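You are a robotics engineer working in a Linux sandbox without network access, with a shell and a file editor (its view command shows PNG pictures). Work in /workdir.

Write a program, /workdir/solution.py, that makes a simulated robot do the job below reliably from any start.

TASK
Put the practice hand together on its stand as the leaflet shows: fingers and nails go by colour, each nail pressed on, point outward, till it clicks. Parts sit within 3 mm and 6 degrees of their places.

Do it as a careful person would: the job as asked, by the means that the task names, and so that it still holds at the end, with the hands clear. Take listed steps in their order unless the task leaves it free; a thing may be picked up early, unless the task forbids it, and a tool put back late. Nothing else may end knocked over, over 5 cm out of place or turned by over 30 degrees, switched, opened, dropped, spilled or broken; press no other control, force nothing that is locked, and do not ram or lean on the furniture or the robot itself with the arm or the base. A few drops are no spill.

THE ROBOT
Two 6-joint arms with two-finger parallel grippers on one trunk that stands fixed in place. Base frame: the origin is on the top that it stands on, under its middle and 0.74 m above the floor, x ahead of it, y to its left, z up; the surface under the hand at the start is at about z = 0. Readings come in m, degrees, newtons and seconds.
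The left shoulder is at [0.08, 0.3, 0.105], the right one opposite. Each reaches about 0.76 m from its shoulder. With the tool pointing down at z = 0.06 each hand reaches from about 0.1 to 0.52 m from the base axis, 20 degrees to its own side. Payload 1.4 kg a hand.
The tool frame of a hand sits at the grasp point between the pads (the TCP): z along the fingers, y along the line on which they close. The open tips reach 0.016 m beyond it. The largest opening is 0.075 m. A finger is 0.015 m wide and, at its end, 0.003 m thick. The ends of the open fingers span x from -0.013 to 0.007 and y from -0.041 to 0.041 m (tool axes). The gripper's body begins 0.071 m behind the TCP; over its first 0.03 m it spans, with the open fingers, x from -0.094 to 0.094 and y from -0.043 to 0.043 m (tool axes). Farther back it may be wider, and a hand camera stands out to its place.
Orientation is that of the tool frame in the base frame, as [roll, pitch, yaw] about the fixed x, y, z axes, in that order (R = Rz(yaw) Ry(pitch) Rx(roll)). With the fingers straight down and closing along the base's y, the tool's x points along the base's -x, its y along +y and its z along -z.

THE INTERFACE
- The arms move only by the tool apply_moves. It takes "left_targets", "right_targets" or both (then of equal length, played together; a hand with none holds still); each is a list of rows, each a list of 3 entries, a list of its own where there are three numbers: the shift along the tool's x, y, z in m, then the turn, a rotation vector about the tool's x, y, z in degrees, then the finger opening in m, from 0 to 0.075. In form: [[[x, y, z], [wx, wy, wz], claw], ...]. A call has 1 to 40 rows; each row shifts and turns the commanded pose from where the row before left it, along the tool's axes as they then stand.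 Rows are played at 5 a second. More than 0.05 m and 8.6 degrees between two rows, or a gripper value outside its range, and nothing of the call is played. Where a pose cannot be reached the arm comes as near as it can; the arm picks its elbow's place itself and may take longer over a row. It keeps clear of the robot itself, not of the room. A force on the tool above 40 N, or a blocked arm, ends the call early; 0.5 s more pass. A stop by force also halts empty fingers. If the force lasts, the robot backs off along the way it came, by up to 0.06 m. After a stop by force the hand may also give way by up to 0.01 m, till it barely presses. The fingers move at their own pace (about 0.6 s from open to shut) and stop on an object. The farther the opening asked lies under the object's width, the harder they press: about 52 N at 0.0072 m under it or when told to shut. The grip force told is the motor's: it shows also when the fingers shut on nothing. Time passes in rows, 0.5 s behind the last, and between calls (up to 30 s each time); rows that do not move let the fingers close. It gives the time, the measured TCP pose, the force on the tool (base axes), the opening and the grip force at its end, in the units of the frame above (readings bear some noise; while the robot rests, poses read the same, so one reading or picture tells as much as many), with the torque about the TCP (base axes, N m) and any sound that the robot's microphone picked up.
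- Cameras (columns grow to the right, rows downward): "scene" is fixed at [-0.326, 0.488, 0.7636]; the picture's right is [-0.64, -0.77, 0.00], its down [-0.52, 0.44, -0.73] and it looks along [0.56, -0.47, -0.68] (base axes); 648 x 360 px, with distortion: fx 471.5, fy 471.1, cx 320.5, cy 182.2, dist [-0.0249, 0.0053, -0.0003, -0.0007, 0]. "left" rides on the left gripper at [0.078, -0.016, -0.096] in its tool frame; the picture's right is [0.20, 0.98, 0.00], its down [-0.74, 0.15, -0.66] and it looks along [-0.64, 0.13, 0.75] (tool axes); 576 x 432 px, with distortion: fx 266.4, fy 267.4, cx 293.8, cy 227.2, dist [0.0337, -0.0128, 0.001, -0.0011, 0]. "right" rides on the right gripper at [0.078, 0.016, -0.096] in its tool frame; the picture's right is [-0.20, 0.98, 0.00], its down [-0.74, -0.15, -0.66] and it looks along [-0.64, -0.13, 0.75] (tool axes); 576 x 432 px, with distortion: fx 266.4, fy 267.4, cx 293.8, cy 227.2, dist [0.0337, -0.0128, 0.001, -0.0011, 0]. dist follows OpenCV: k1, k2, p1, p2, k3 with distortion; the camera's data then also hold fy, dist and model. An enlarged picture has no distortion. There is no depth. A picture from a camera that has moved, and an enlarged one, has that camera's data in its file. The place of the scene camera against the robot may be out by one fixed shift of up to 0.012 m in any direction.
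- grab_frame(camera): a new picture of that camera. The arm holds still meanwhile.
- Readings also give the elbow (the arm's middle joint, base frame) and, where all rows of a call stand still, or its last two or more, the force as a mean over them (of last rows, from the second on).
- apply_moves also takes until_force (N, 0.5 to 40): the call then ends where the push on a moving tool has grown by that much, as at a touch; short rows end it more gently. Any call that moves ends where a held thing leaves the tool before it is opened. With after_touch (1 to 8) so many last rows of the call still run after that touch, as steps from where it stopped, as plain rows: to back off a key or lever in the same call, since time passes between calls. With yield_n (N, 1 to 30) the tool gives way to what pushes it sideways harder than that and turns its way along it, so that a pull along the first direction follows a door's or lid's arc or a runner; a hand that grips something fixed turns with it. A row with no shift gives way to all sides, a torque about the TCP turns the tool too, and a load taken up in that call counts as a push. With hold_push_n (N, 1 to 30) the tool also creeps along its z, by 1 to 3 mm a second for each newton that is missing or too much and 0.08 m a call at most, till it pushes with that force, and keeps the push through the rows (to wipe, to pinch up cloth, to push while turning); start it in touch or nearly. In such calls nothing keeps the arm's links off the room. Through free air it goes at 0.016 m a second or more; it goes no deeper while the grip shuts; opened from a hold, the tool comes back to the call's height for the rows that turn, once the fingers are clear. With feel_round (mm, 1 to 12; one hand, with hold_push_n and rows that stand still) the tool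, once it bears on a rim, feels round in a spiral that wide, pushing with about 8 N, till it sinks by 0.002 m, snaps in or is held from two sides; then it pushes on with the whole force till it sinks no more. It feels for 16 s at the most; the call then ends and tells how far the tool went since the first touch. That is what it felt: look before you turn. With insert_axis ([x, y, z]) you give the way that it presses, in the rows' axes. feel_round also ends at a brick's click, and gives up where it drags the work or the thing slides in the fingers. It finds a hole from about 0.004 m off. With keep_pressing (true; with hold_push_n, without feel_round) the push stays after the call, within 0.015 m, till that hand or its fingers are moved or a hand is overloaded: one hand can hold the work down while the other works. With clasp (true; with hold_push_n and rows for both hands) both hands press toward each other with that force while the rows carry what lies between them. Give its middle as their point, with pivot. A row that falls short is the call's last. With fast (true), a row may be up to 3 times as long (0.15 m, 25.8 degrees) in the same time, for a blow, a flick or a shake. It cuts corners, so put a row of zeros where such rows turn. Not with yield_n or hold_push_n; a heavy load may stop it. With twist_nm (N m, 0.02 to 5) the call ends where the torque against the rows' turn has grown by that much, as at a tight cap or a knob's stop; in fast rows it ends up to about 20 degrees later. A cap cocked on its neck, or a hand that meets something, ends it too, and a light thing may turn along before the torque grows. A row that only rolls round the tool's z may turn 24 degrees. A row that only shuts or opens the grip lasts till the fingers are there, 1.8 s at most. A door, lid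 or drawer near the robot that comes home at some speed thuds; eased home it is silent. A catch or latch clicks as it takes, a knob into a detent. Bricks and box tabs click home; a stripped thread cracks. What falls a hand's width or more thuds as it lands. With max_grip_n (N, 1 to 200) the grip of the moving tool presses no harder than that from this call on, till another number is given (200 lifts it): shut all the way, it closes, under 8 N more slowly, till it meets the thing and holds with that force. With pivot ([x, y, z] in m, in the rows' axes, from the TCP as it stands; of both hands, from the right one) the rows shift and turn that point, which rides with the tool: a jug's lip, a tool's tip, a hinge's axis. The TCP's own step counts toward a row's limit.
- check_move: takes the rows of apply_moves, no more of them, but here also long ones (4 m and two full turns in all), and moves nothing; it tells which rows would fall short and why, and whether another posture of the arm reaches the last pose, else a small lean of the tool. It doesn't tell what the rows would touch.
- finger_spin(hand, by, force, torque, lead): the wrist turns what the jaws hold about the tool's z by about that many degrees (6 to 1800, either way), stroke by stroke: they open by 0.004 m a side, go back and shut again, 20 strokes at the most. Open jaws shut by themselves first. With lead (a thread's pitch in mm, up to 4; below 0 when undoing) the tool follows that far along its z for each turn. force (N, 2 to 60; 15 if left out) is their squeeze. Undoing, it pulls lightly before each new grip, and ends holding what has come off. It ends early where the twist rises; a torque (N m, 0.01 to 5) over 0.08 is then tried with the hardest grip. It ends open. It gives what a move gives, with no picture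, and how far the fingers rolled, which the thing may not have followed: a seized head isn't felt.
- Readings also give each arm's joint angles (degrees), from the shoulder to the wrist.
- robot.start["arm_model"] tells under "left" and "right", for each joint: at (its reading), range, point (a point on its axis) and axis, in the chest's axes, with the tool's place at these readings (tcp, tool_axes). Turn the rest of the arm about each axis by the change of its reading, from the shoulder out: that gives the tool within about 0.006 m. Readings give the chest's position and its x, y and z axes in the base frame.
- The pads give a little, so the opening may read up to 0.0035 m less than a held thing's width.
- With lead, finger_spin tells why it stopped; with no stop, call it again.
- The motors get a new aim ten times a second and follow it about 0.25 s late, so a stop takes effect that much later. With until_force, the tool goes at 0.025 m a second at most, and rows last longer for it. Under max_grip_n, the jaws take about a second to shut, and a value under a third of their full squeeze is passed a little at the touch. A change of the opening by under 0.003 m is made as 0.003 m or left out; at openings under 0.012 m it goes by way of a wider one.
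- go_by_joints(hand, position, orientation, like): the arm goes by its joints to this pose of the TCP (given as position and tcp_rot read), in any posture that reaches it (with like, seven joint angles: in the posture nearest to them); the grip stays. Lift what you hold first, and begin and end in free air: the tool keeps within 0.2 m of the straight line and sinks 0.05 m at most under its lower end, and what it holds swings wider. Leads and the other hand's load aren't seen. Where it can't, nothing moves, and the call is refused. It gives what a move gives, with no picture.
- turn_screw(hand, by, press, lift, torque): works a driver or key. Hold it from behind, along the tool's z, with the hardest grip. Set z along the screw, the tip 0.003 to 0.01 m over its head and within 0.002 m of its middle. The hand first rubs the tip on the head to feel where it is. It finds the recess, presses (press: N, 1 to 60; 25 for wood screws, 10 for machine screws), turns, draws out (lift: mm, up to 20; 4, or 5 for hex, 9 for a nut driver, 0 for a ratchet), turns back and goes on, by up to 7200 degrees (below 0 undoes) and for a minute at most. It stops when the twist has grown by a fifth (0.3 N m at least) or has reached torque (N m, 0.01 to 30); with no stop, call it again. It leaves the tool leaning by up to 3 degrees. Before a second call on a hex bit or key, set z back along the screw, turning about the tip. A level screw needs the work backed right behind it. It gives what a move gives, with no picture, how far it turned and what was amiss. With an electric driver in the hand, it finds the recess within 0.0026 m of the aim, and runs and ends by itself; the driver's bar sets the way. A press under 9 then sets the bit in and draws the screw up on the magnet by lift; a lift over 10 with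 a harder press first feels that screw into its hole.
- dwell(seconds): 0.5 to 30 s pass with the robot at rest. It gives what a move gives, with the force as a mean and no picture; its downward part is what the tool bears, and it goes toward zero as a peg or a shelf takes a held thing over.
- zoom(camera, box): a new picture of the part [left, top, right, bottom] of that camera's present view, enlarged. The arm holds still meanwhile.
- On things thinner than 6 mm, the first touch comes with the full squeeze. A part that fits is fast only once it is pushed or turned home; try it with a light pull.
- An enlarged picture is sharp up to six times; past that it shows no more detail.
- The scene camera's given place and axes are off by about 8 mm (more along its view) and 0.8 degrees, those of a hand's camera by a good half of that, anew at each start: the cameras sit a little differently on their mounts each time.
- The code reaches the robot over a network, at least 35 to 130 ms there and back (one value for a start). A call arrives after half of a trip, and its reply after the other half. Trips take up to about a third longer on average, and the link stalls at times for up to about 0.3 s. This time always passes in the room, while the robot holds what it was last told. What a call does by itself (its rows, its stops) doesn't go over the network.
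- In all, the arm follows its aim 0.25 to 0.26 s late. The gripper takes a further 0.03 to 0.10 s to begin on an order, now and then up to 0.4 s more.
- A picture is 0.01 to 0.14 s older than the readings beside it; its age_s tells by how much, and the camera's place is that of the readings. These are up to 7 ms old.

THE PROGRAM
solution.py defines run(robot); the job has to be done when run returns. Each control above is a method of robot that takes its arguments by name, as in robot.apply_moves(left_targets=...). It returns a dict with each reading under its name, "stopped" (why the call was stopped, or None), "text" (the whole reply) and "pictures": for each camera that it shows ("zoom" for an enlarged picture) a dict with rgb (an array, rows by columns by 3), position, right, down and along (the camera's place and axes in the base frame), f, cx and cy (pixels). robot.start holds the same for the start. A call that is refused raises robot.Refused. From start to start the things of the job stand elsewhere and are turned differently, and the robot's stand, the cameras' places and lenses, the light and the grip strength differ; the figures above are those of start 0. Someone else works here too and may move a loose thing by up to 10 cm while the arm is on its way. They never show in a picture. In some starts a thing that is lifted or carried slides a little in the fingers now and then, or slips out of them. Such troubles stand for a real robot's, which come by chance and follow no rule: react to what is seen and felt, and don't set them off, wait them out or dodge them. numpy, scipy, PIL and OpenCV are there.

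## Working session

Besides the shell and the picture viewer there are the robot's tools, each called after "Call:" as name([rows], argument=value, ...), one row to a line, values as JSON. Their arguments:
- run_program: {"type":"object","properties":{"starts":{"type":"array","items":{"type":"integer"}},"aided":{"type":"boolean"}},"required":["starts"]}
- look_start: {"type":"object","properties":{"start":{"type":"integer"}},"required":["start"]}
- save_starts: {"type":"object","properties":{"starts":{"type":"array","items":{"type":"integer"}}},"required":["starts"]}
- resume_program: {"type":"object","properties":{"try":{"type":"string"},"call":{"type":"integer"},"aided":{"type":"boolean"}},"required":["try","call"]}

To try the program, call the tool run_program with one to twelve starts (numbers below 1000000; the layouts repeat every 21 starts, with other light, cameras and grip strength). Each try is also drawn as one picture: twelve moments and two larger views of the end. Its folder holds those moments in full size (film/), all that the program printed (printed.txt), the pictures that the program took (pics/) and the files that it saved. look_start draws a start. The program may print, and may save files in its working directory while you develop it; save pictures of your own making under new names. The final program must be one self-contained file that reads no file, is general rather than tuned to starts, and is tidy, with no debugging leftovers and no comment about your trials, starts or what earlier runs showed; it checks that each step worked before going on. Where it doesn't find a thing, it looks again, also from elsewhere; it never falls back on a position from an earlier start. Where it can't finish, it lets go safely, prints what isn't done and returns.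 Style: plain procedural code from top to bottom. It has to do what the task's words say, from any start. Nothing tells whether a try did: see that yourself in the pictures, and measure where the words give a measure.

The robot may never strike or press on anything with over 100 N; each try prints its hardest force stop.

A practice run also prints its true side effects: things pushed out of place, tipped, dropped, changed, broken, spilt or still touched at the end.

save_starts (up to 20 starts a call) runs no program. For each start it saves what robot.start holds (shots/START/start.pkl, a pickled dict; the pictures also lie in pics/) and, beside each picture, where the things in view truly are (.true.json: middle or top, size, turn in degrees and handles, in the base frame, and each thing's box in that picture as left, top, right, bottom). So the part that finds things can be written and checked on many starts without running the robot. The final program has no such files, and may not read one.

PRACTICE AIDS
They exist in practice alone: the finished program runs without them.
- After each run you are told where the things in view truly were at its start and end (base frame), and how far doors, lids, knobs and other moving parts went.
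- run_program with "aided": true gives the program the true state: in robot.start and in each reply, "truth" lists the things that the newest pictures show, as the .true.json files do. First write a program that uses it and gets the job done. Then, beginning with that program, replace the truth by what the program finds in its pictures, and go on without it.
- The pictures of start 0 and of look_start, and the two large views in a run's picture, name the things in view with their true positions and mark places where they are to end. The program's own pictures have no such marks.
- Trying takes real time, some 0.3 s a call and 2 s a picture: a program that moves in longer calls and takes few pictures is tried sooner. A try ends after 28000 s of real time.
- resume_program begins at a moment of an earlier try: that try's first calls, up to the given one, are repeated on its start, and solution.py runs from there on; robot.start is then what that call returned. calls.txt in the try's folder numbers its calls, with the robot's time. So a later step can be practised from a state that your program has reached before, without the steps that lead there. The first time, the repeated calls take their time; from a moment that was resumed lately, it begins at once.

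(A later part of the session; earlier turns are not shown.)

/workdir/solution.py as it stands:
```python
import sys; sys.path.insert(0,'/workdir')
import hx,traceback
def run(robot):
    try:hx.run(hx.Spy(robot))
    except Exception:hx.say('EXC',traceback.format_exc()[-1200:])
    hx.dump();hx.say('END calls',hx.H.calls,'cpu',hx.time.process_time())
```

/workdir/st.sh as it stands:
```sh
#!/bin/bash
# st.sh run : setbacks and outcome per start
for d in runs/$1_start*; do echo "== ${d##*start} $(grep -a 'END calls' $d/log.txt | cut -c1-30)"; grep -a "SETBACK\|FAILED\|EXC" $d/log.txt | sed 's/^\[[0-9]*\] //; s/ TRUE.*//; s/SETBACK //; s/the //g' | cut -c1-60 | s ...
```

Call:
run_program(starts=[550,551,563,564,565,566,567,568,569,570,571,572], aided=true)

```text
start 550: the program ran to its end; ended at 1592 s after 1196 calls; force stops 0; side effects: none; picture: runs/070_start550/film.png
truly, at the start (base frame, m): hand stand middle [0.511, 0.015, 0.015], turned 4.0 degrees; practice palm middle [0.752, 0.102, 0.011], turned -128.0 degrees; red ball thumb middle [0.159, -0.105, 0.008], turned 89.0 degrees; yellow ball finger middle [0.281, 0.048, 0.008], turned -6.0 degrees; green ball finger middle [0.081, 0.156, 0.008], turned 78.0 degrees; blue ball finger middle [0.346, 0.066, 0.008], turned 9.0 degrees; purple ball finger middle [0.198, 0.046, 0.008], turned -91.0 degrees; red almond nail middle [0.275, -0.052, 0.012], turned -36.0 degrees; yellow almond nail middle [0.09, 0.078, 0.006], turned 5.0 degrees; green almond nail middle [0.326, -0.104, 0.006], turned 92.0 degrees; blue almond nail middle [0.229, -0.143, 0.006], turned 173.0 degrees; purple almond nail middle [0.136, 0.026, 0.006], turned 14.0 degrees; leaflet middle [0.552,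 -0.259, 0.133], turned -176.0 degrees; tip holder middle [0.245, -0.047, 0.01], turned 0.0 degrees; tall glass middle [-0.049, -0.39, 0.075], turned 180.0 degrees
truly, at the end (base frame, m): hand stand middle [0.511, 0.014, 0.015], turned 4.0 degrees; practice palm middle [0.515, -0.028, 0.023], turned 4.0 degrees; red ball thumb middle [0.453, -0.012, 0.02], turned 66.0 degrees; yellow ball finger middle [0.471, 0.06, 0.02], turned 27.0 degrees; green ball finger middle [0.501, 0.075, 0.02], turned 10.0 degrees; blue ball finger middle [0.537, 0.07, 0.02], turned -11.0 degrees; purple ball finger middle [0.565, 0.05, 0.02], turned -28.0 degrees; red almond nail middle [0.431, -0.002, 0.023], turned 66.0 degrees; yellow almond nail middle [0.455, 0.09, 0.023], turned 27.0 degrees; green almond nail middle [0.494, 0.113, 0.023], turned 8.0 degrees; blue almond nail middle [0.543, 0.105, 0.023], turned -11.0 degrees; purple almond nail middle [0.578, 0.074, 0.022], turned -27.0 degrees; leaflet middle [0.552, -0.259, 0.133], turned -176.0 degrees

start 551: the program ran to its end; ended at 1463 s after 1045 calls; force stops 0; side effects: none; picture: runs/070_start551/film.png
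truly, at the start (base frame, m): hand stand middle [0.291, 0.148, 0.015], turned -94.0 degrees; practice palm middle [0.331, 0.398, 0.011], turned -25.0 degrees; red ball thumb middle [0.127, -0.064, 0.008], turned 8.0 degrees; yellow ball finger middle [0.125, -0.002, 0.008], turned 89.0 degrees; green ball finger middle [0.24, -0.364, 0.008], turned -67.0 degrees; blue ball finger middle [0.234, -0.008, 0.008], turned 104.0 degrees; purple ball finger middle [0.055, -0.113, 0.008], turned 59.0 degrees; red almond nail middle [0.307, -0.125, 0.006], turned -9.0 degrees; yellow almond nail middle [0.437, -0.271, 0.006], turned 164.0 degrees; green almond nail middle [0.245, -0.108, 0.006], turned -126.0 degrees; blue almond nail middle [0.375, -0.093, 0.011], turned 108.0 degrees; purple almond nail middle [0.159, -0.163, 0.006], turned -148.0 degrees; tip holder middle [0.37, -0.108, 0.01], turned 82.0 degrees; leaflet middle [0.56, 0.117, 0.133], turned -84.0 degrees; tall glass middle [0.64, -0.449, 0.075], turned -90.0 degrees; art brush middle [0.655, -0.435, 0.125], turned 5.0 degrees
truly, at the end (base frame, m): hand stand middle [0.291, 0.148, 0.015], turned -94.0 degrees; practice palm middle [0.249, 0.15, 0.023], turned -94.0 degrees; red ball thumb middle [0.272, 0.209, 0.02], turned -31.0 degrees; yellow ball finger middle [0.342, 0.182, 0.02], turned -71.0 degrees; green ball finger middle [0.353, 0.149, 0.02], turned -90.0 degrees; blue ball finger middle [0.343, 0.116, 0.02], turned -107.0 degrees; purple ball finger middle [0.319, 0.09, 0.02], turned -126.0 degrees; red almond nail middle [0.284, 0.23, 0.023], turned -32.0 degrees; yellow almond nail middle [0.375, 0.193, 0.023], turned -72.0 degrees; green almond nail middle [0.392, 0.149, 0.023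], turned -89.0 degrees; blue almond nail middle [0.377, 0.105, 0.022], turned -106.0 degrees; purple almond nail middle [0.342, 0.073, 0.022], turned -125.0 degrees

start 563: the program ran to its end; ended at 1271 s after 874 calls; force stops 0; side effects: none; picture: runs/070_start563/film.png
truly, at the start (base frame, m): hand stand middle [0.398, -0.196, 0.015], turned 134.0 degrees; practice palm middle [0.243, -0.004, 0.011], turned -39.0 degrees; red ball thumb middle [0.53, -0.506, 0.008], turned 168.0 degrees; yellow ball finger middle [0.313, -0.398, 0.008], turned 168.0 degrees; green ball finger middle [0.484, -0.632, 0.008], turned 143.0 degrees; blue ball finger middle [0.357, -0.492, 0.008], turned 47.0 degrees; purple ball finger middle [0.438, -0.459, 0.008], turned 156.0 degrees; red almond nail middle [0.532, -0.329, 0.02], turned 135.0 degrees; yellow almond nail middle [0.718, -0.337, 0.006], turned 110.0 degrees; green almond nail middle [0.484, -0.392, 0.006], turned 169.0 degrees; blue almond nail middle [0.599, -0.219, 0.006], turned -139.0 degrees; purple almond nail middle [0.564, -0.445, 0.006], turned -130.0 degrees; leaflet middle [0.556, 0.057, 0.133], turned -44.0 degrees; cotton bud pot middle [0.065, 0.631, 0.048], turned -45.0 degrees
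truly, at the end (base frame, m): hand stand middle [0.399, -0.196, 0.015], turned 134.0 degrees; practice palm middle [0.429, -0.165, 0.023], turned 134.0 degrees; red ball thumb middle [0.456, -0.222, 0.02], turned -164.0 degrees; yellow ball finger middle [0.389, -0.254, 0.02], turned 155.0 degrees; green ball finger middle [0.357, -0.241, 0.02], turned 138.0 degrees; blue ball finger middle [0.339, -0.211, 0.02], turned 120.0 degrees; purple ball finger middle [0.337, -0.176, 0.02], turned 102.0 degrees; red almond nail middle [0.463, -0.246, 0.023], turned -167.0 degrees; yellow almond nail middle [0.789, -0.347, 0.005], turned 165.0 degrees; green almond nail middle [0.331, -0.27, 0.022], turned 137.0 degrees; blue almond nail middle [0.309, -0.229, 0.023], turned 121.0 degrees; purple almond nail middle [0.311, -0.182, 0.022], turned 103.0 degrees

start 564: the program ran to its end; ended at 1325 s after 1114 calls; force stops 0; side effects: none; picture: runs/070_start564/film.png
truly, at the start (base frame, m): hand stand middle [0.318, -0.087, 0.015], turned 89.0 degrees; practice palm middle [0.252, 0.239, 0.011], turned -69.0 degrees; red ball thumb middle [0.071, -0.464, 0.008], turned -111.0 degrees; yellow ball finger middle [0.256, -0.292, 0.008], turned 108.0 degrees; green ball finger middle [0.225, -0.578, 0.008], turned 163.0 degrees; blue ball finger middle [0.151, -0.243, 0.008], turned 83.0 degrees; purple ball finger middle [0.241, -0.365, 0.008], turned -144.0 degrees; red almond nail middle [0.343, -0.309, 0.02], turned 90.0 degrees; green almond nail middle [0.423, -0.256, 0.006], turned 153.0 degrees; blue almond nail middle [0.467, -0.333, 0.006], turned -179.0 degrees; purple almond nail middle [0.434, -0.434, 0.006], turned -117.0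 degrees; tip holder middle [0.347, -0.355, 0.01], turned 90.0 degrees; leaflet middle [0.589, -0.052, 0.133], turned -85.0 degrees
truly, at the end (base frame, m): hand stand middle [0.318, -0.087, 0.015], turned 89.0 degrees; practice palm middle [0.361, -0.086, 0.023], turned 91.0 degrees; red ball thumb middle [0.341, -0.147, 0.02], turned 151.0 degrees; yellow ball finger middle [0.271, -0.126, 0.02], turned 115.0 degrees; green ball finger middle [0.257, -0.093, 0.02], turned 95.0 degrees; blue ball finger middle [0.264, -0.06, 0.02], turned 78.0 degrees; purple ball finger middle [0.286, -0.031, 0.02], turned 57.0 degrees; red almond nail middle [0.329, -0.168, 0.022], turned 151.0 degrees; yellow almond nail middle [0.239, -0.14, 0.022], turned 112.0 degrees; green almond nail middle [0.219, -0.096, 0.023], turned 96.0 degrees; blue almond nail middle [0.229, -0.052, 0.023], turned 78.0 degrees; purple almond nail middle [0.263, -0.016, 0.023], turned 57.0 degrees; tip holder middle [0.346, -0.355, 0.01], turned 90.0 degrees

start 565: the program ran to its end; ended at 1060 s after 844 calls; force stops 1, the hardest at 40 N; side effects: none; picture: runs/070_start565/film.png
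truly, at the start (base frame, m): hand stand middle [0.288, 0.171, 0.015], turned 88.0 degrees; practice palm middle [0.299, 0.395, 0.011], turned 114.0 degrees; red ball thumb middle [0.144, -0.15, 0.008], turned -74.0 degrees; yellow ball finger middle [0.303, -0.005, 0.008], turned -71.0 degrees; green ball finger middle [0.264, -0.318, 0.008], turned 0.0 degrees; blue ball finger middle [0.172, -0.007, 0.008], turned 72.0 degrees; purple ball finger middle [0.237, -0.184, 0.008], turned 124.0 degrees; red almond nail middle [0.266, -0.104, 0.006], turned 94.0 degrees; yellow almond nail middle [0.358, -0.319, 0.006], turned 8.0 degrees; green almond nail middle [0.343, -0.063, 0.02], turned 90.0 degrees; blue almond nail middle [0.418, -0.084, 0.006], turned -7.0 degrees; purple almond nail middle [0.245, -0.238, 0.006], turned 53.0 degrees; tip holder middle [0.347, -0.155, 0.01], turned 90.0 degrees; leaflet middle [0.598, 0.039, 0.133], turned -77.0 degrees; tall glass middle [0.69, -0.449, 0.075], turned -90.0 degrees
truly, at the end (base frame, m): hand stand middle [0.288, 0.171, 0.015], turned 88.0 degrees; practice palm middle [0.331, 0.17, 0.023], turned 88.0 degrees; yellow ball finger middle [0.239, 0.136, 0.02], turned 108.0 degrees; green ball finger middle [0.227, 0.168, 0.02], turned 93.0 degrees; blue ball finger middle [0.235, 0.201, 0.02], turned 76.0 degrees; purple ball finger middle [0.259, 0.227, 0.02], turned 57.0 degrees; blue almond nail middle [0.2, 0.209, 0.023], turned 75.0 degrees; purple almond nail middle [0.236, 0.242, 0.022], turned 58.0 degrees

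start 566: the program ran to its end; ended at 1042 s after 798 calls; force stops 0; side effects: none; picture: runs/070_start566/film.png
truly, at the start (base frame, m): hand stand middle [0.323, -0.007, 0.015], turned 90.0 degrees; practice palm middle [0.327, 0.226, 0.011], turned 9.0 degrees; red ball thumb middle [0.429, -0.23, 0.008], turned 6.0 degrees; yellow ball finger middle [0.132, -0.167, 0.008], turned 166.0 degrees; green ball finger middle [0.207, -0.424, 0.008], turned -59.0 degrees; blue ball finger middle [0.126, -0.044, 0.008], turned 177.0 degrees; purple ball finger middle [0.224, -0.272, 0.008], turned 109.0 degrees; red almond nail middle [0.281, -0.179, 0.006], turned 110.0 degrees; purple almond nail middle [0.287, -0.246, 0.006], turned 22.0 degrees; tip holder middle [0.35, -0.272, 0.01], turned 90.0 degrees; leaflet middle [0.6, -0.039, 0.133], turned -91.0 degrees; tall glass middle [0.69, -0.549, 0.075], turned -90.0 degrees; art brush middle [0.697, -0.568, 0.126], turned -72.0 degrees; art brush middle [0.707, -0.562, 0.126], turned -40.0 degrees
truly, at the end (base frame, m): hand stand middle [0.324, -0.007, 0.015], turned 90.0 degrees; practice palm middle [0.366, -0.007, 0.023], turned 89.0 degrees; yellow ball finger middle [0.275, -0.043, 0.02], turned 113.0 degrees; green ball finger middle [0.261, -0.011, 0.02], turned 94.0 degrees; blue ball finger middle [0.269, 0.022, 0.02], turned 77.0 degrees; purple ball finger middle [0.291, 0.049, 0.02], turned 58.0 degrees; yellow almond nail middle [0.243, -0.057, 0.022], turned 112.0 degrees; green almond nail middle [0.223, -0.014, 0.023], turned 93.0 degrees; blue almond nail middle [0.234, 0.03, 0.023], turned 76.0 degrees; purple almond nail middle [0.269, 0.063, 0.023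], turned 57.0 degrees

start 567: the program ran to its end; ended at 1491 s after 1241 calls; force stops 0; side effects: none; picture: runs/070_start567/film.png
truly, at the start (base frame, m): hand stand middle [0.361, 0.152, 0.015], turned -92.0 degrees; practice palm middle [0.232, 0.361, 0.011], turned -76.0 degrees; red ball thumb middle [0.146, 0.213, 0.008], turned 160.0 degrees; yellow ball finger middle [0.155, -0.029, 0.008], turned -75.0 degrees; green ball finger middle [0.227, -0.212, 0.008], turned -52.0 degrees; blue ball finger middle [0.256, 0.008, 0.008], turned 85.0 degrees; purple ball finger middle [0.096, -0.099, 0.008], turned 86.0 degrees; red almond nail middle [0.276, -0.124, 0.006], turned -138.0 degrees; yellow almond nail middle [0.446, -0.213, 0.006], turned 86.0 degrees; green almond nail middle [0.448, -0.027, 0.006], turned -69.0 degrees; blue almond nail middle [0.491, -0.132, 0.006], turned -138.0 degrees; purple almond nail middle [0.398, -0.103, 0.006], turned 114.0 degrees; tip holder middle [0.347, -0.105, 0.01], turned 90.0 degrees; leaflet middle [0.628, 0.22, 0.133], turned -86.0 degrees; tall glass middle [0.69, -0.399, 0.075], turned -90.0 degrees; art brush middle [0.705, -0.385, 0.125], turned 5.0 degrees
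truly, at the end (base frame, m): hand stand middle [0.361, 0.152, 0.015], turned -92.0 degrees; practice palm middle [0.318, 0.153, 0.023], turned -92.0 degrees; red ball thumb middle [0.339, 0.213, 0.02], turned -29.0 degrees; yellow ball finger middle [0.411, 0.188, 0.02], turned -70.0 degrees; green ball finger middle [0.422, 0.155, 0.02], turned -87.0 degrees; blue ball finger middle [0.414, 0.123, 0.02], turned -104.0 degrees; purple ball finger middle [0.39, 0.096, 0.02], turned -124.0 degrees; red almond nail middle [0.351, 0.234, 0.022], turned -29.0 degrees; yellow almond nail middle [0.443, 0.2, 0.023], turned -70.0 degrees; green almond nail middle [0.46, 0.158, 0.022], turned -87.0 degrees; blue almond nail middle [0.448, 0.115, 0.023], turned -104.0 degrees; purple almond nail middle [0.412, 0.081, 0.022], turned -125.0 degrees

start 568: the program ran to its end; ended at 1938 s after 1542 calls; force stops 0; side effects: none; picture: runs/070_start568/film.png
truly, at the start (base frame, m): hand stand middle [0.508, -0.066, 0.015], turned 9.0 degrees; practice palm middle [0.712, 0.081, 0.011], turned -6.0 degrees; red ball thumb middle [0.04, 0.122, 0.008], turned -101.0 degrees; yellow ball finger middle [0.3, 0.124, 0.008], turned 8.0 degrees; green ball finger middle [0.092, -0.014, 0.008], turned -22.0 degrees; blue ball finger middle [0.352, 0.148, 0.008], turned 15.0 degrees; purple ball finger middle [0.226, 0.085, 0.008], turned 3.0 degrees; red almond nail middle [0.336, 0.011, 0.006], turned -155.0 degrees; yellow almond nail middle [0.176, 0.032, 0.006], turned 51.0 degrees; green almond nail middle [0.377, 0.07, 0.006], turned 52.0 degrees; blue almond nail middle [0.277, -0.236, 0.006], turned 4.0 degrees; purple almond nail middle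 [0.203, -0.147, 0.006], turned 79.0 degrees; leaflet middle [0.58, -0.344, 0.133], turned 175.0 degrees; tip holder middle [0.245, -0.047, 0.01], turned 0.0 degrees
truly, at the end (base frame, m): hand stand middle [0.506, -0.066, 0.015], turned 10.0 degrees; practice palm middle [0.514, -0.107, 0.023], turned 10.0 degrees; red ball thumb middle [0.451, -0.098, 0.02], turned 71.0 degrees; yellow ball finger middle [0.462, -0.024, 0.02], turned 30.0 degrees; green ball finger middle [0.492, -0.005, 0.02], turned 14.0 degrees; blue ball finger middle [0.525, -0.007, 0.02], turned -3.0 degrees; purple ball finger middle [0.556, -0.025, 0.02], turned -23.0 degrees; red almond nail middle [0.428, -0.09, 0.023], turned 72.0 degrees; yellow almond nail middle [0.445, 0.006, 0.022], turned 29.0 degrees; green almond nail middle [0.482, 0.032, 0.023], turned 12.0 degrees; blue almond nail middle [0.526, 0.028, 0.023], turned -1.0 degrees; purple almond nail middle [0.567, 0.0, 0.023], turned -21.0 degrees; leaflet middle [0.58, -0.344, 0.133], turned 175.0 degrees

start 569: the program ran to its end; ended at 1662 s after 1233 calls; force stops 1, the hardest at 40 N; side effects: none; picture: runs/070_start569/film.png
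truly, at the start (base frame, m): hand stand middle [0.494, -0.021, 0.015], turned -3.0 degrees; practice palm middle [0.744, -0.133, 0.011], turned 49.0 degrees; red ball thumb middle [0.187, 0.056, 0.008], turned -98.0 degrees; yellow ball finger middle [0.297, 0.069, 0.008], turned 108.0 degrees; green ball finger middle [0.135, 0.162, 0.008], turned 3.0 degrees; blue ball finger middle [0.415, 0.202, 0.008], turned 62.0 degrees; purple ball finger middle [0.211, 0.197, 0.008], turned 159.0 degrees; red almond nail middle [0.29, 0.0, 0.006], turned -93.0 degrees; green almond nail middle [0.346, -0.074, 0.02], turned -4.0 degrees; blue almond nail middle [0.287, -0.08, 0.011], turned -167.0 degrees; purple almond nail middle [0.236, -0.015, 0.006], turned -154.0 degrees; leaflet middle [0.446, -0.352, 0.133], turned -178.0 degrees; tip holder middle [0.254, -0.072, 0.01], turned -4.0 degrees
truly, at the end (base frame, m): hand stand middle [0.494, -0.021, 0.015], turned -3.0 degrees; practice palm middle [0.493, -0.064, 0.023], turned -2.0 degrees; red ball thumb middle [0.434, -0.042, 0.02], turned 61.0 degrees; yellow ball finger middle [0.459, 0.028, 0.02], turned 20.0 degrees; green ball finger middle [0.492, 0.04, 0.02], turned 1.0 degrees; blue ball finger middle [0.525, 0.032, 0.02], turned -15.0 degrees; purple ball finger middle [0.551, 0.008, 0.02], turned -33.0 degrees; red almond nail middle [0.412, -0.03, 0.023], turned 61.0 degrees; yellow almond nail middle [0.447, 0.06, 0.023], turned 21.0 degrees; green almond nail middle [0.491, 0.079, 0.022], turned 1.0 degrees; blue almond nail middle [0.534, 0.066, 0.023], turned -12.0 degrees; purple almond nail middle [0.566, 0.031, 0.023], turned -32.0 degrees; leaflet middle [0.446, -0.352, 0.133], turned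 -178.0 degrees

start 570: the program ran to its end; ended at 1532 s after 1257 calls; force stops 0; side effects: none; picture: runs/070_start570/film.png
truly, at the start (base frame, m): hand stand middle [0.34, -0.091, 0.015], turned 91.0 degrees; practice palm middle [0.126, 0.129, 0.011], turned -6.0 degrees; red ball thumb middle [0.333, -0.534, 0.008], turned 134.0 degrees; yellow ball finger middle [0.261, -0.27, 0.008], turned 26.0 degrees; green ball finger middle [0.157, -0.534, 0.008], turned -19.0 degrees; blue ball finger middle [0.169, -0.258, 0.008], turned 102.0 degrees; purple ball finger middle [0.244, -0.429, 0.008], turned 14.0 degrees; red almond nail middle [0.472, -0.32, 0.006], turned 30.0 degrees; yellow almond nail middle [0.461, -0.372, 0.006], turned -22.0 degrees; green almond nail middle [0.487, -0.264, 0.006], turned 7.0 degrees; purple almond nail middle [0.295, -0.445, 0.006], turned 51.0 degrees; tip holder middle [0.347, -0.355, 0.01], turned 90.0 degrees; leaflet middle [0.609, 0.003, 0.133], turned -89.0 degrees
truly, at the end (base frame, m): hand stand middle [0.34, -0.091, 0.015], turned 91.0 degrees; practice palm middle [0.383, -0.089, 0.023], turned 91.0 degrees; red ball thumb middle [0.364, -0.15, 0.02], turned 154.0 degrees; yellow ball finger middle [0.292, -0.128, 0.02], turned 112.0 degrees; green ball finger middle [0.279, -0.096, 0.02], turned 95.0 degrees; blue ball finger middle [0.286, -0.062, 0.02], turned 76.0 degrees; purple ball finger middle [0.308, -0.035, 0.02], turned 58.0 degrees; red almond nail middle [0.354, -0.172, 0.023], turned 153.0 degrees; yellow almond nail middle [0.261, -0.141, 0.022], turned 113.0 degrees; green almond nail middle [0.241, -0.1, 0.022], turned 96.0 degrees; blue almond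 nail middle [0.252, -0.054, 0.022], turned 77.0 degrees; purple almond nail middle [0.285, -0.021, 0.021], turned 58.0 degrees; tip holder middle [0.347, -0.355, 0.01], turned 90.0 degrees

start 571: the program ran to its end; ended at 1747 s after 1388 calls; force stops 0; side effects: none; picture: runs/070_start571/film.png
truly, at the start (base frame, m): hand stand middle [0.511, 0.015, 0.015], turned 4.0 degrees; practice palm middle [0.752, 0.102, 0.011], turned -128.0 degrees; red ball thumb middle [0.159, -0.105, 0.008], turned 89.0 degrees; yellow ball finger middle [0.281, 0.048, 0.008], turned -6.0 degrees; green ball finger middle [0.081, 0.156, 0.008], turned 78.0 degrees; blue ball finger middle [0.346, 0.066, 0.008], turned 9.0 degrees; purple ball finger middle [0.198, 0.046, 0.008], turned -91.0 degrees; red almond nail middle [0.275, -0.052, 0.012], turned -36.0 degrees; yellow almond nail middle [0.09, 0.078, 0.006], turned 5.0 degrees; green almond nail middle [0.326, -0.104, 0.006], turned 92.0 degrees; blue almond nail middle [0.229, -0.143, 0.006], turned 173.0 degrees; purple almond nail middle [0.136, 0.026, 0.006], turned 14.0 degrees; leaflet middle [0.552, -0.259, 0.133], turned -176.0 degrees; tip holder middle [0.245, -0.047, 0.01], turned 0.0 degrees; art brush middle [-0.035, -0.405, 0.125], turned -85.0 degrees; art brush middle [-0.045, -0.412, 0.126], turned -82.0 degrees
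truly, at the end (base frame, m): hand stand middle [0.511, 0.014, 0.015], turned 4.0 degrees; practice palm middle [0.515, -0.028, 0.023], turned 5.0 degrees; red ball thumb middle [0.453, -0.014, 0.02], turned 68.0 degrees; green ball finger middle [0.501, 0.075, 0.02], turned 8.0 degrees; blue ball finger middle [0.535, 0.07, 0.02], turned -9.0 degrees; purple ball finger middle [0.563, 0.051, 0.02], turned -26.0 degrees; red almond nail middle [0.43, -0.005, 0.023], turned 68.0 degrees; blue almond nail middle [0.54, 0.106, 0.022], turned -9.0 degrees; purple almond nail middle [0.574, 0.076, 0.023], turned -26.0 degrees; leaflet middle [0.552, -0.259, 0.133], turned -176.0 degrees

start 572: the program ran to its end; ended at 1432 s after 1114 calls; force stops 0; side effects: none; picture: runs/070_start572/film.png
truly, at the start (base frame, m): hand stand middle [0.291, 0.148, 0.015], turned -94.0 degrees; practice palm middle [0.331, 0.398, 0.011], turned -25.0 degrees; red ball thumb middle [0.127, -0.064, 0.008], turned 8.0 degrees; yellow ball finger middle [0.125, -0.002, 0.008], turned 89.0 degrees; green ball finger middle [0.24, -0.364, 0.008], turned -67.0 degrees; blue ball finger middle [0.234, -0.008, 0.008], turned 104.0 degrees; purple ball finger middle [0.055, -0.113, 0.008], turned 59.0 degrees; yellow almond nail middle [0.437, -0.271, 0.006], turned 164.0 degrees; green almond nail middle [0.245, -0.108, 0.006], turned -126.0 degrees; blue almond nail middle [0.375, -0.093, 0.011], turned 108.0 degrees; purple almond nail middle [0.159, -0.163, 0.006], turned -148.0 degrees; tip holder middle [0.37, -0.108, 0.01], turned 82.0 degrees; leaflet middle [0.56, 0.117, 0.133], turned -84.0 degrees; tall glass middle [0.64, -0.449, 0.075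], turned -90.0 degrees; art brush middle [0.655, -0.435, 0.125], turned 5.0 degrees; art brush middle [0.662, -0.445, 0.126], turned 8.0 degrees
truly, at the end (base frame, m): hand stand middle [0.291, 0.148, 0.015], turned -94.0 degrees; practice palm middle [0.249, 0.15, 0.023], turned -94.0 degrees; red ball thumb middle [0.273, 0.21, 0.02], turned -31.0 degrees; yellow ball finger middle [0.342, 0.182, 0.02], turned -71.0 degrees; green ball finger middle [0.353, 0.149, 0.02], turned -89.0 degrees; blue ball finger middle [0.344, 0.117, 0.02], turned -105.0 degrees; purple ball finger middle [0.319, 0.092, 0.02], turned -124.0 degrees; red almond nail middle [0.285, 0.231, 0.022], turned -32.0 degrees; yellow almond nail middle [0.374, 0.194, 0.022], turned -71.0 degrees; green almond nail middle [0.392, 0.15, 0.023], turned -88.0 degrees; blue almond nail middle [0.378, 0.108, 0.022], turned -105.0 degrees; purple almond nail middle [0.342, 0.077, 0.023], turned -123.0 degrees
```

```bash
cd /workdir && cp release_7.py solution.py && ./st.sh 070; grep -a SWUNG runs/070_*/log.txt | cut -c1-170
```

```text
== 550 [1592] END calls 1196 cpu 194.
3 something is in way of left hand; 1 jaws stand on palm; 1 jaws missed green nail; 
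purple t0 red t0 yellow t3 blue t1 green t2 
== 551 [1463] END calls 1045 cpu 188.
1 jaws missed purple finger; 1 green nail slipped out of jaws; 1 green finger is not where it was; 
purple t2 red t2 yellow t1 blue t1 green t0 
== 563 [1271] END calls 874 cpu 577.2
116 yellow nail is out of reach; 3 FAILED yellow nail; 1 yellow nail is not where it was; 1 something is in way of right hand; 1 right arm stopped short; 1 right arm cannot reach; 1 palm is not where it was; 
purple t0 red t1 blue t2 green t1 
== 564 [1325] END calls 1114 cpu 143.

purple t1 red t1 yellow t0 blue t1 green t3 
== 565 [1060] END calls 844 cpu 147.0
1 right arm stopped short; 1 blue nail is not where it was; 
purple t3 red t0 yellow t3 blue t2 green t1 
== 566 [1042] END calls 798 cpu 120.3

purple t2 red t1 yellow t1 blue t1 green t2 
== 567 [1491] END calls 1241 cpu 156.
1 something is in way of left hand; 1 palm slipped out of jaws; 1 left arm was held up; 
purple t2 red t0 yellow t0 blue t0 green t0 
== 568 [1938] END calls 1542 cpu 227.
2 right arm cannot reach; 1 something is in way of right hand; 1 jaws stand on palm; 1 green finger is not where it was; 1 blue finger is not where it was; 
purple t2 red t2 yellow t0 blue t3 green t0 
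== 569 [1662] END calls 1233 cpu 207.
1 left arm stopped short; 1 blue nail is not where it was; 
purple t2 red t2 yellow t2 blue t1 green t1 
== 570 [1532] END calls 1257 cpu 148.
2 palm is not where it was; 
purple t0 red t2 yellow t0 blue t1 green t4 
== 571 [1747] END calls 1388 cpu 224.
1 something is in way of right hand; 1 something is in way of left hand; 
purple t5 red t1 yellow t2 blue t0 green t2 
== 572 [1432] END calls 1114 cpu 154.
1 something is in way of left hand; 
purple t2 red t0 yellow t0 blue t2 green t2 
runs/070_start550/log.txt:[910] SWUNG [ 0.8  0.2 -1.4 -3.3  0.1 -0.6] T [456.  93.  47.] yaw 27 tilt 2
runs/070_start550/log.txt:[1027] SWUNG [ 1.8 -0.2 -0.7  0.2  7.2 -0.1] T [378.  36.  57.] yaw 12 tilt 1
runs/070_start550/log.txt:[1073] SWUNG [  0.5   0.4  -0.4   1.  -24.3  -0.2] T [369.  38.  27.] yaw 5 tilt 42
runs/070_start551/log.txt:[1348] SWUNG [  0.7   0.2  -0.4   0.3 -25.1  -1.2] T [189. -95.  27.] yaw 110 tilt 42
runs/070_start564/log.txt:[817] SWUNG [ 1.2  0.  -2.2  4.7  0.8 -0.7] T [ 278. -516.   28.] yaw 34 tilt 24
runs/070_start565/log.txt:[786] SWUNG [-0.8 -0.1 -0.6 -0.6 -7.9 -0.1] T [ 413. -115.   55.] yaw 24 tilt 0
runs/070_start569/log.txt:[1188] SWUNG [  0.5  -0.   -0.8   1.  -25.5  -2.5] T [173. -16.  51.] yaw -121 tilt 1
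runs/070_start569/log.txt:[1237] SWUNG [  1.    0.2  -0.7  -2.1 -23.6  -0.1] T [158.  18.  27.] yaw -141 tilt 42
runs/070_start571/log.txt:[1667] SWUNG [ 0.8 -0.2 -1.9  2.1  4.8 -0.5] T [573.  75.  28.] yaw -26 tilt 3
runs/070_start572/log.txt:[764] SWUNG [ 1.   0.3 -2.1 -6.   1.4 -0.1] T [335. 291.  30.] yaw 172 tilt 24
runs/070_start572/log.txt:[1175] SWUNG [ 0.  -0.1 -0.  -0.1 -3.3  0.1] T [373. -94.  34.] yaw 108 tilt 42
runs/070_start572/log.txt:[1179] SWUNG [-0.7 -0.2 -2.  -0.9 19.  -1. ] T [ 305. -146.   55.] yaw 100 tilt 7
runs/070_start572/log.txt:[1184] SWUNG [ -0.2   0.1   2.   -1.2 -24.8   0.2] T [241. -13.  54.] yaw 116 tilt 4
runs/070_start572/log.txt:[1281] SWUNG [-0.1  0.1 -0.4 -0.1 -4.5 -0.2] T [378. 109.  25.] yaw -105 tilt 3
```

```bash
cd /workdir && grep -an "DONE\|FAILED" runs/070_start563/log.txt | cut -c1-120 | head -30
```

```text
92:[212] DONE palm TRUE off [-0.5 -1.1  0.  -1. ] tilt 0
117:[270] DONE red finger TRUE off [ 0.7  0.7 -0.5  1.8] tilt 0
141:[308] DONE yellow finger TRUE off [-0.5 -0.9 -0.5 -0.2] tilt 0
166:[359] DONE green finger TRUE off [-1.1  0.6 -0.5  0.5] tilt 0
190:[406] DONE blue finger TRUE off [-0.7  0.3 -0.5 -0.2] tilt 0
221:[474] DONE purple finger TRUE off [-1.   0.1 -0.5  0. ] tilt 0
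266:[550] DONE red nail TRUE off [ 0.3 -0.1  1.8 -4. ] tilt 1
407:[643] FAILED yellow nail TRUE off [-401.8 -119.3  -16.2    9.5] tilt 42
471:[791] DONE green nail TRUE off [-0.1 -0.3  0.8 -1. ] tilt 1
516:[901] DONE blue nail TRUE off [-0.6 -0.7  1.8  1. ] tilt 2
601:[1059] DONE purple nail TRUE off [-0.5 -0.7  0.8  1. ] tilt 0
616:[1069] DONE palm TRUE off [-0.5 -1.1  0.  -1. ] tilt 0
627:[1087] DONE red finger TRUE off [ 0.6 -0.1 -0.5 -0.2] tilt 0
630:[1087] DONE yellow finger TRUE off [ 0.6 -0.9 -0.5 -1.2] tilt 0
672:[1167] DONE green finger TRUE off [ 0.1  0.6 -0.5 -0.5] tilt 0
680:[1173] DONE blue finger TRUE off [ 0.4  0.2 -0.5 -1.2] tilt 0
683:[1173] DONE purple finger TRUE off [ 0.6 -0.1 -0.5 -0. ] tilt 0
685:[1173] DONE red nail TRUE off [-0.1  0.6  1.8 -3. ] tilt 1
810:[1191] FAILED yellow nail TRUE off [-401.8 -119.3  -16.2    9.5] tilt 42
812:[1226] DONE green nail TRUE off [-0.1 -0.3  0.8 -1. ] tilt 0
814:[1226] DONE blue nail TRUE off [-0.6 -0.7  1.8  1. ] tilt 0
816:[1226] DONE purple nail TRUE off [-0.5 -0.7  0.8  1. ] tilt 0
831:[1235] DONE palm TRUE off [ 0.2 -0.2  0.   0. ] tilt 0
834:[1235] DONE red finger TRUE off [ 0.6 -0.1 -0.5 -0.2] tilt 0
837:[1235] DONE yellow finger TRUE off [ 0.6 -0.9 -0.5 -1.2] tilt 0
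840:[1235] DONE green finger TRUE off [ 0.1  0.6 -0.5 -0.5] tilt 0
843:[1235] DONE blue finger TRUE off [ 0.4  0.2 -0.5 -1.2] tilt 0
846:[1235] DONE purple finger TRUE off [ 0.6 -0.1 -0.5 -0. ] tilt 0
848:[1235] DONE red nail TRUE off [-0.1  0.6  1.8 -3. ] tilt 1
970:[1235] FAILED yellow nail TRUE off [-401.8 -119.3  -16.2    9.5] tilt 42
```

```bash
cd /workdir && sed -n 266,310p runs/070_start563/log.txt | cut -c1-190; grep -a "survey" runs/070_start563/log.txt | head -12 | cut -c1-120
```

```text
[550] DONE red nail TRUE off [ 0.3 -0.1  1.8 -4. ] tilt 1
[550] CHECKPOINT 413
[562] examine yellow nail True 3.41 lead 0.45 [ 720.9 -333.8    2.8  110.   -23.6    1.3] T [ 718. -337.    6.] yaw 110 tilt 24
[562] guessed 113 m0.92 n66
[562] advance yellow nail [-335.9 -100.9  -15.7  -22.9   11.2  -43.7] seated False clicked False T [ 718. -337.    6.] yaw 110 tilt 24
[562] pinch right merit -0.8 opening 30 [   2.7    1.8   12.5 -115.5  -10.9  156.9] [[0.  0.1 3.5]]
[574] fit 114 right yellow nail m0.99 n71 s1.7 [-0.6 -1.4 -1.6 -0.4  0.4 -1. ]
[575] fit 115 right yellow nail m0.99 n71 s0.7 [-0.2 -0.1 -0.4 -0.1 -0.   0. ]
[582] down [ 0.1 -0.4  0.1 -0.   0.1 -0.2] T [ 718. -337.    6.] yaw 110 tilt 24
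[584] STOPPED stopped in row 7 (right hand): the held thing left the tool; the commanded pose is now the measured one
[584] SETBACK the right arm stopped short
[587] advance yellow nail [-336.6  -99.6  -16.4  -22.2   11.5  -44.7] seated False clicked False T [ 782. -346.    5.] yaw 170 tilt 42
[587] pinch right merit -0.9 opening 31 [   2.9    2.5   12.4 -113.3  -12.3  157.3] [[0.  0.8 3.5]]
[592] renewed right [0.08, -0.24, 0.18, -0.26, 0.05, 0.04]
[593] fit 116 right yellow nail m0.00 n0 s0.0 [ 0.  0.  0.  0. -0.  0.]
[593] fit 117 right yellow nail m0.15 n11 s7.0 [18.9 -2.9  6.9  0.1 -1.  -0.3]
[593] SETBACK the yellow nail is not where it was
[605] examine yellow nail False 1.57 lead 0.03 [ 786.9 -341.7    2.1  172.4   -2.4  -38.7] T [ 782. -346.    5.] yaw 170 tilt 42
[605] guessed 118 m0.99 n71
[616] examine yellow nail True 1.61 lead 0.15 [ 785.3 -343.     4.3  169.8    1.1  -40.6] T [ 782. -346.    5.] yaw 170 tilt 42
[616] guessed 119 m0.97 n70
[616] advance yellow nail [-390.3 -117.5  -16.9    5.8  -40.9   14.1] seated False clicked False T [ 782. -346.    5.] yaw 170 tilt 42
[616] pinch right merit -2.5 opening 19 [ 12.4   1.3  -0.3 -37.6  84.3 -56.3] [[2.8 0.9 0.3]]
[626] fit 120 right yellow nail m0.97 n70 s1.6 [-1.4  0.5 -0.8  0.3 -0.   0.3]
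[627] fit 121 right yellow nail m0.95 n53 s0.4 [-0.1  0.1 -0.2 -0.1  0.1  0. ]
[629]  home 0 [ -4.4  -1.  -16.1] [-0.2  1.8  0.7  0.6  0.2  0.2]
[629]  home 1 [ -5.3  -0.5 -15.6] [-0.1  2.6 -0.2  2.5  0.8 -0.1]
[630]  home 2 [ -5.3  -0.4 -15.1] [-0.1  2.5  0.5  2.1  1.  -0.4]
[631] INWAY [ -5.2  -0.2 -14.4] at [ 779.9 -341.4   27.2 -107.2   53.8 -178.3] q [-4.9 73.1 33.7 20.7  8.8 97.1] aim [-0.1  2.7  0.7  2.7  1.1 -0.4]
[631] SETBACK something is in the way of the right hand
[633] advance yellow nail [-389.2 -117.5  -16.9    5.7  -40.9   14.5] seated False clicked False T [ 789. -347.    5.] yaw 165 tilt 42
[633] pinch right merit -2.6 opening 19 [ 12.5  -2.1  -0.2  24.5 -79.3 -79.1] [[ 3.1 -3.3  0.3]]
[633] SETBACK the yellow nail is out of reach
[638] advance yellow nail [-389.2 -117.5  -16.9    5.7  -40.9   14.5] seated False clicked False T [ 789. -347.    5.] yaw 165 tilt 42
[638] pinch right merit -2.6 opening 19 [ 12.6  -2.5  -0.1  21.3 -78.7 -83.4] [[ 3.1 -3.8  0.3]]
[638] SETBACK the yellow nail is out of reach
[643] advance yellow nail [-389.2 -117.5  -16.9    5.7  -40.9   14.5] seated False clicked False T [ 789. -347.    5.] yaw 165 tilt 42
[643] pinch right merit -2.6 opening 19 [ 12.3   0.9  -0.1  20.7 -77.9 -84.4] [[ 2.8 -0.6  0.3]]
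[643] SETBACK the yellow nail is out of reach
[643] advance yellow nail [-389.2 -117.5  -16.9    5.7  -40.9   14.5] seated False clicked False T [ 789. -347.    5.] yaw 165 tilt 42
[643] pinch right merit -2.6 opening 19 [ 12.6  -2.3  -0.3  26.9 -81.3 -74.3] [[ 3.1 -3.1  0.3]]
[643] SETBACK the yellow nail is out of reach
[643] advance yellow nail [-389.2 -117.5  -16.9    5.7  -40.9   14.5] seated False clicked False T [ 789. -347.    5.] yaw 165 tilt 42
[643] pinch right merit -2.6 opening 19 [ 12.3  -0.4  -0.2  24.2 -80.  -78.5] [[ 2.8 -1.5  0.3]]
[643] SETBACK the yellow nail is out of reach
[23] survey 7 scene 3 9 ? 8 7 8 7 7 7 6 7 6 6 7
[35] survey 8 left 1 4 ? 3 2 5 3 2 3 1 2 2 3 3
[41] survey 10 left 0 1 2 0 2 1 2 2 2 16 1 1 4 2
[52] survey 12 left 1 0 1 1 3 2 3 2 2 16 0 1 4 2
[58] survey 14 left 0 0 1 1 3 2 3 2 2 16 0 1 4 2
[64] survey 16 left 1 0 1 2 3 2 3 2 3 15 1 0 4 3
[76] survey 18 right 2 1 0 2 5 3 4 3 4 14 1 2 6 4
[83] survey 20 right 2 2 3 1 1 1 3 1 0 18 8 2 1 2
[90] survey 22 right 3 4 5 2 3 3 4 3 3 18 10 3 1 4
[102] survey 24 right 3 3 4 2 3 2 3 3 2 18 9 3 1 3
[109] survey 26 right 3 3 4 2 2 2 3 3 2 18 12 2 1 3
[478] survey 100 right 3 3 4 2 4 3 3 2 2 8 4 8 2 2
```

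View /workdir/runs/070_start563/film.png

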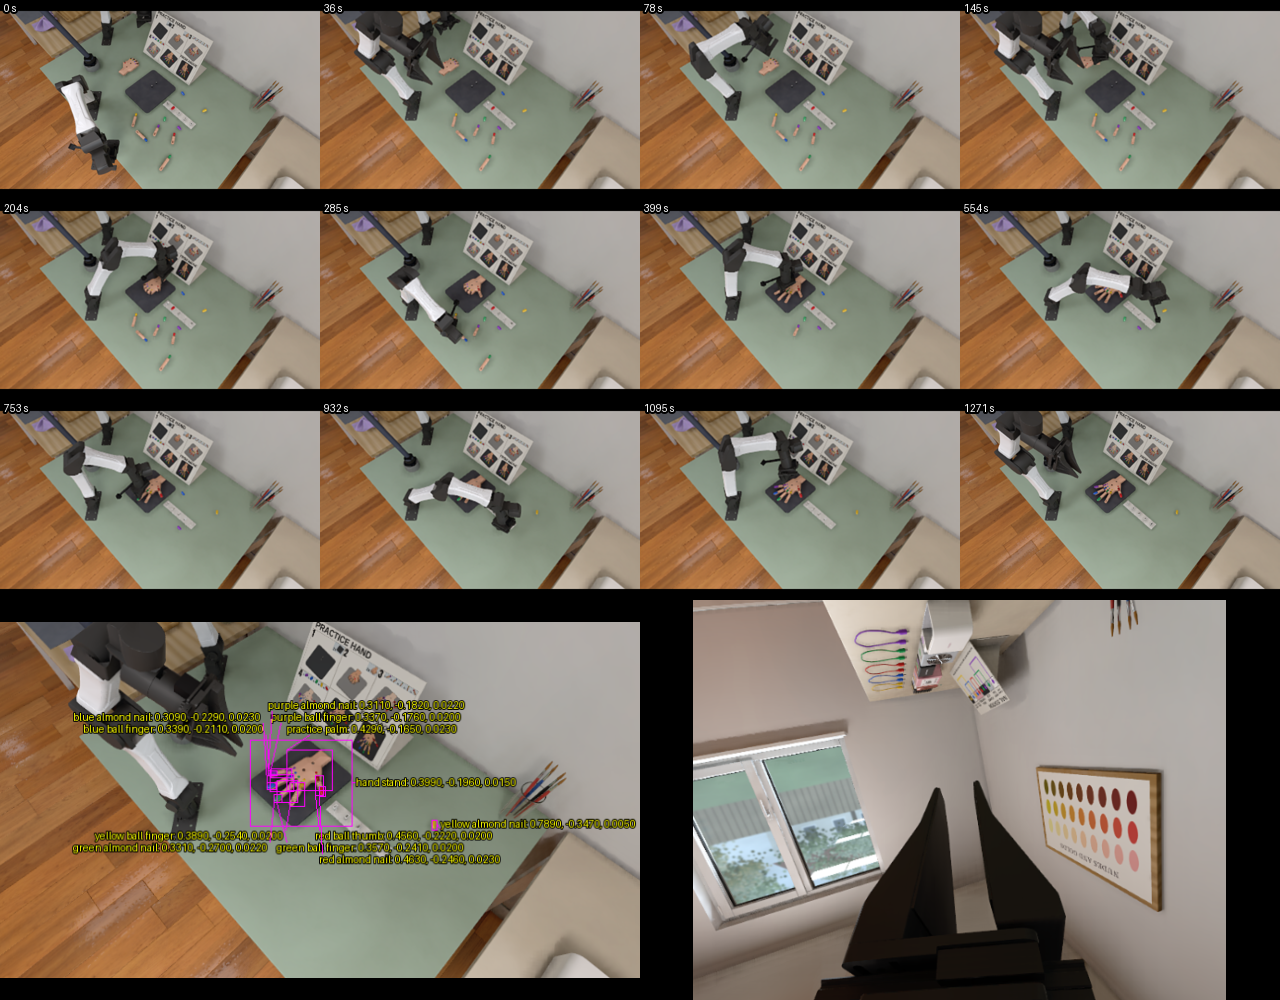

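```bash
cd /workdir && for d in runs/0[3-7]*_start*; do s=${d##*start}; s=${s%%_*}; if [ $((s%21)) = 17 ] && [ -f $d/log.txt ]; then echo "== $d"; awk '/DONE red nail/{f=1} /DONE yellow nail|FAILED yellow/{if(f)exit} f' $d/log.txt | grep -a "pinch\|pick\|shut\|SETBACK\|lifted\|deliver" | cut -c1-150 | head -8; fi; done
```

```text
== runs/042_start458
== runs/049_start479
[581] pinch right merit -1.4 opening 35 [   5.6    0.6   14.3    7.2   -0.8 -161.3] [[1.6 0.  5.6]]
[581] SETBACK the yellow nail is out of reach
[581] pinch right merit -1.2 opening 38 [   5.7    1.2   13.6 -154.3   -4.1  148.5] [[ 1.8 -0.   5. ]]
[581] SETBACK the yellow nail is out of reach
[581] pinch right merit -1.2 opening 38 [   5.7    1.1   13.3 -154.3   -4.8  148.2] [[ 1.7 -0.   4.6]]
[581] SETBACK the yellow nail is out of reach
[581] pinch right merit -1.2 opening 38 [   5.7    1.1   13.3 -154.7   -4.8  147.9] [[ 1.6 -0.   4.7]]
[581] SETBACK the yellow nail is out of reach
== runs/052_start479
[708] pinch right merit -1.2 opening 38 [   5.5    1.3   13.5 -154.3   -3.4  147.5] [[ 1.6 -0.   4.9]]
[730] shut 25.7 T [ 719. -336.    6.] yaw 109 tilt 23
[731] lifted T [ 706. -336.   12.] yaw 109 tilt 21 25.7
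[731] deliver [  7.1  -4.9  15.8 172.9 -14.4 135.9] seat 2.9 rest 2.7 [ 473. -349.  -24.    0.]
[755] pinch right merit 1.9 opening 41 [  6.5   0.    9.8 179.8   0.3 137.3] [[ 0.9 -0.   2.1]]
[784] shut 27.0 T [ 465. -352.    5.] yaw 116 tilt 42
[786] lifted T [ 463. -352.   27.] yaw 116 tilt 42 27.0
[786] deliver [   7.7   -0.4    8.8 -179.5    0.8  132. ] seat 3.9 rest 6.6 [ 437. -313.    0.  -15.]
== runs/063_start1067
[714] pinch right merit -1.3 opening 38 [   5.5    1.4   13.8 -153.6   -2.9  148.6] [[ 1.7 -0.   5.1]]
[737] shut 25.6 T [ 719. -336.    6.] yaw 108 tilt 24
[739] lifted T [ 708. -336.   10.] yaw 107 tilt 21 25.6
[739] deliver [  6.4  -3.9  16.3 175.3 -13.1 139.5] seat 2.6 rest 2.4 [ 503. -493.  -24.    0.]
[758] pick right [ -0.   -2.1  15.9 -90.    0.  171. ] cost 0.6
[775] shut 13.899999999999999 T [ 497. -501.    7.] yaw 111 tilt 24
[776] deliver [  0.4  -1.2  14.6 -91.   -2.1 170.1] seat 0.3 rest 1.8 [ 449. -495.  -24.    0.]
== runs/070_start563
[562] pinch right merit -0.8 opening 30 [   2.7    1.8   12.5 -115.5  -10.9  156.9] [[0.  0.1 3.5]]
[584] SETBACK the right arm stopped short
[587] pinch right merit -0.9 opening 31 [   2.9    2.5   12.4 -113.3  -12.3  157.3] [[0.  0.8 3.5]]
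[593] SETBACK the yellow nail is not where it was
[616] pinch right merit -2.5 opening 19 [ 12.4   1.3  -0.3 -37.6  84.3 -56.3] [[2.8 0.9 0.3]]
[631] SETBACK something is in the way of the right hand
[633] pinch right merit -2.6 opening 19 [ 12.5  -2.1  -0.2  24.5 -79.3 -79.1] [[ 3.1 -3.3  0.3]]
[633] SETBACK the yellow nail is out of reach
```

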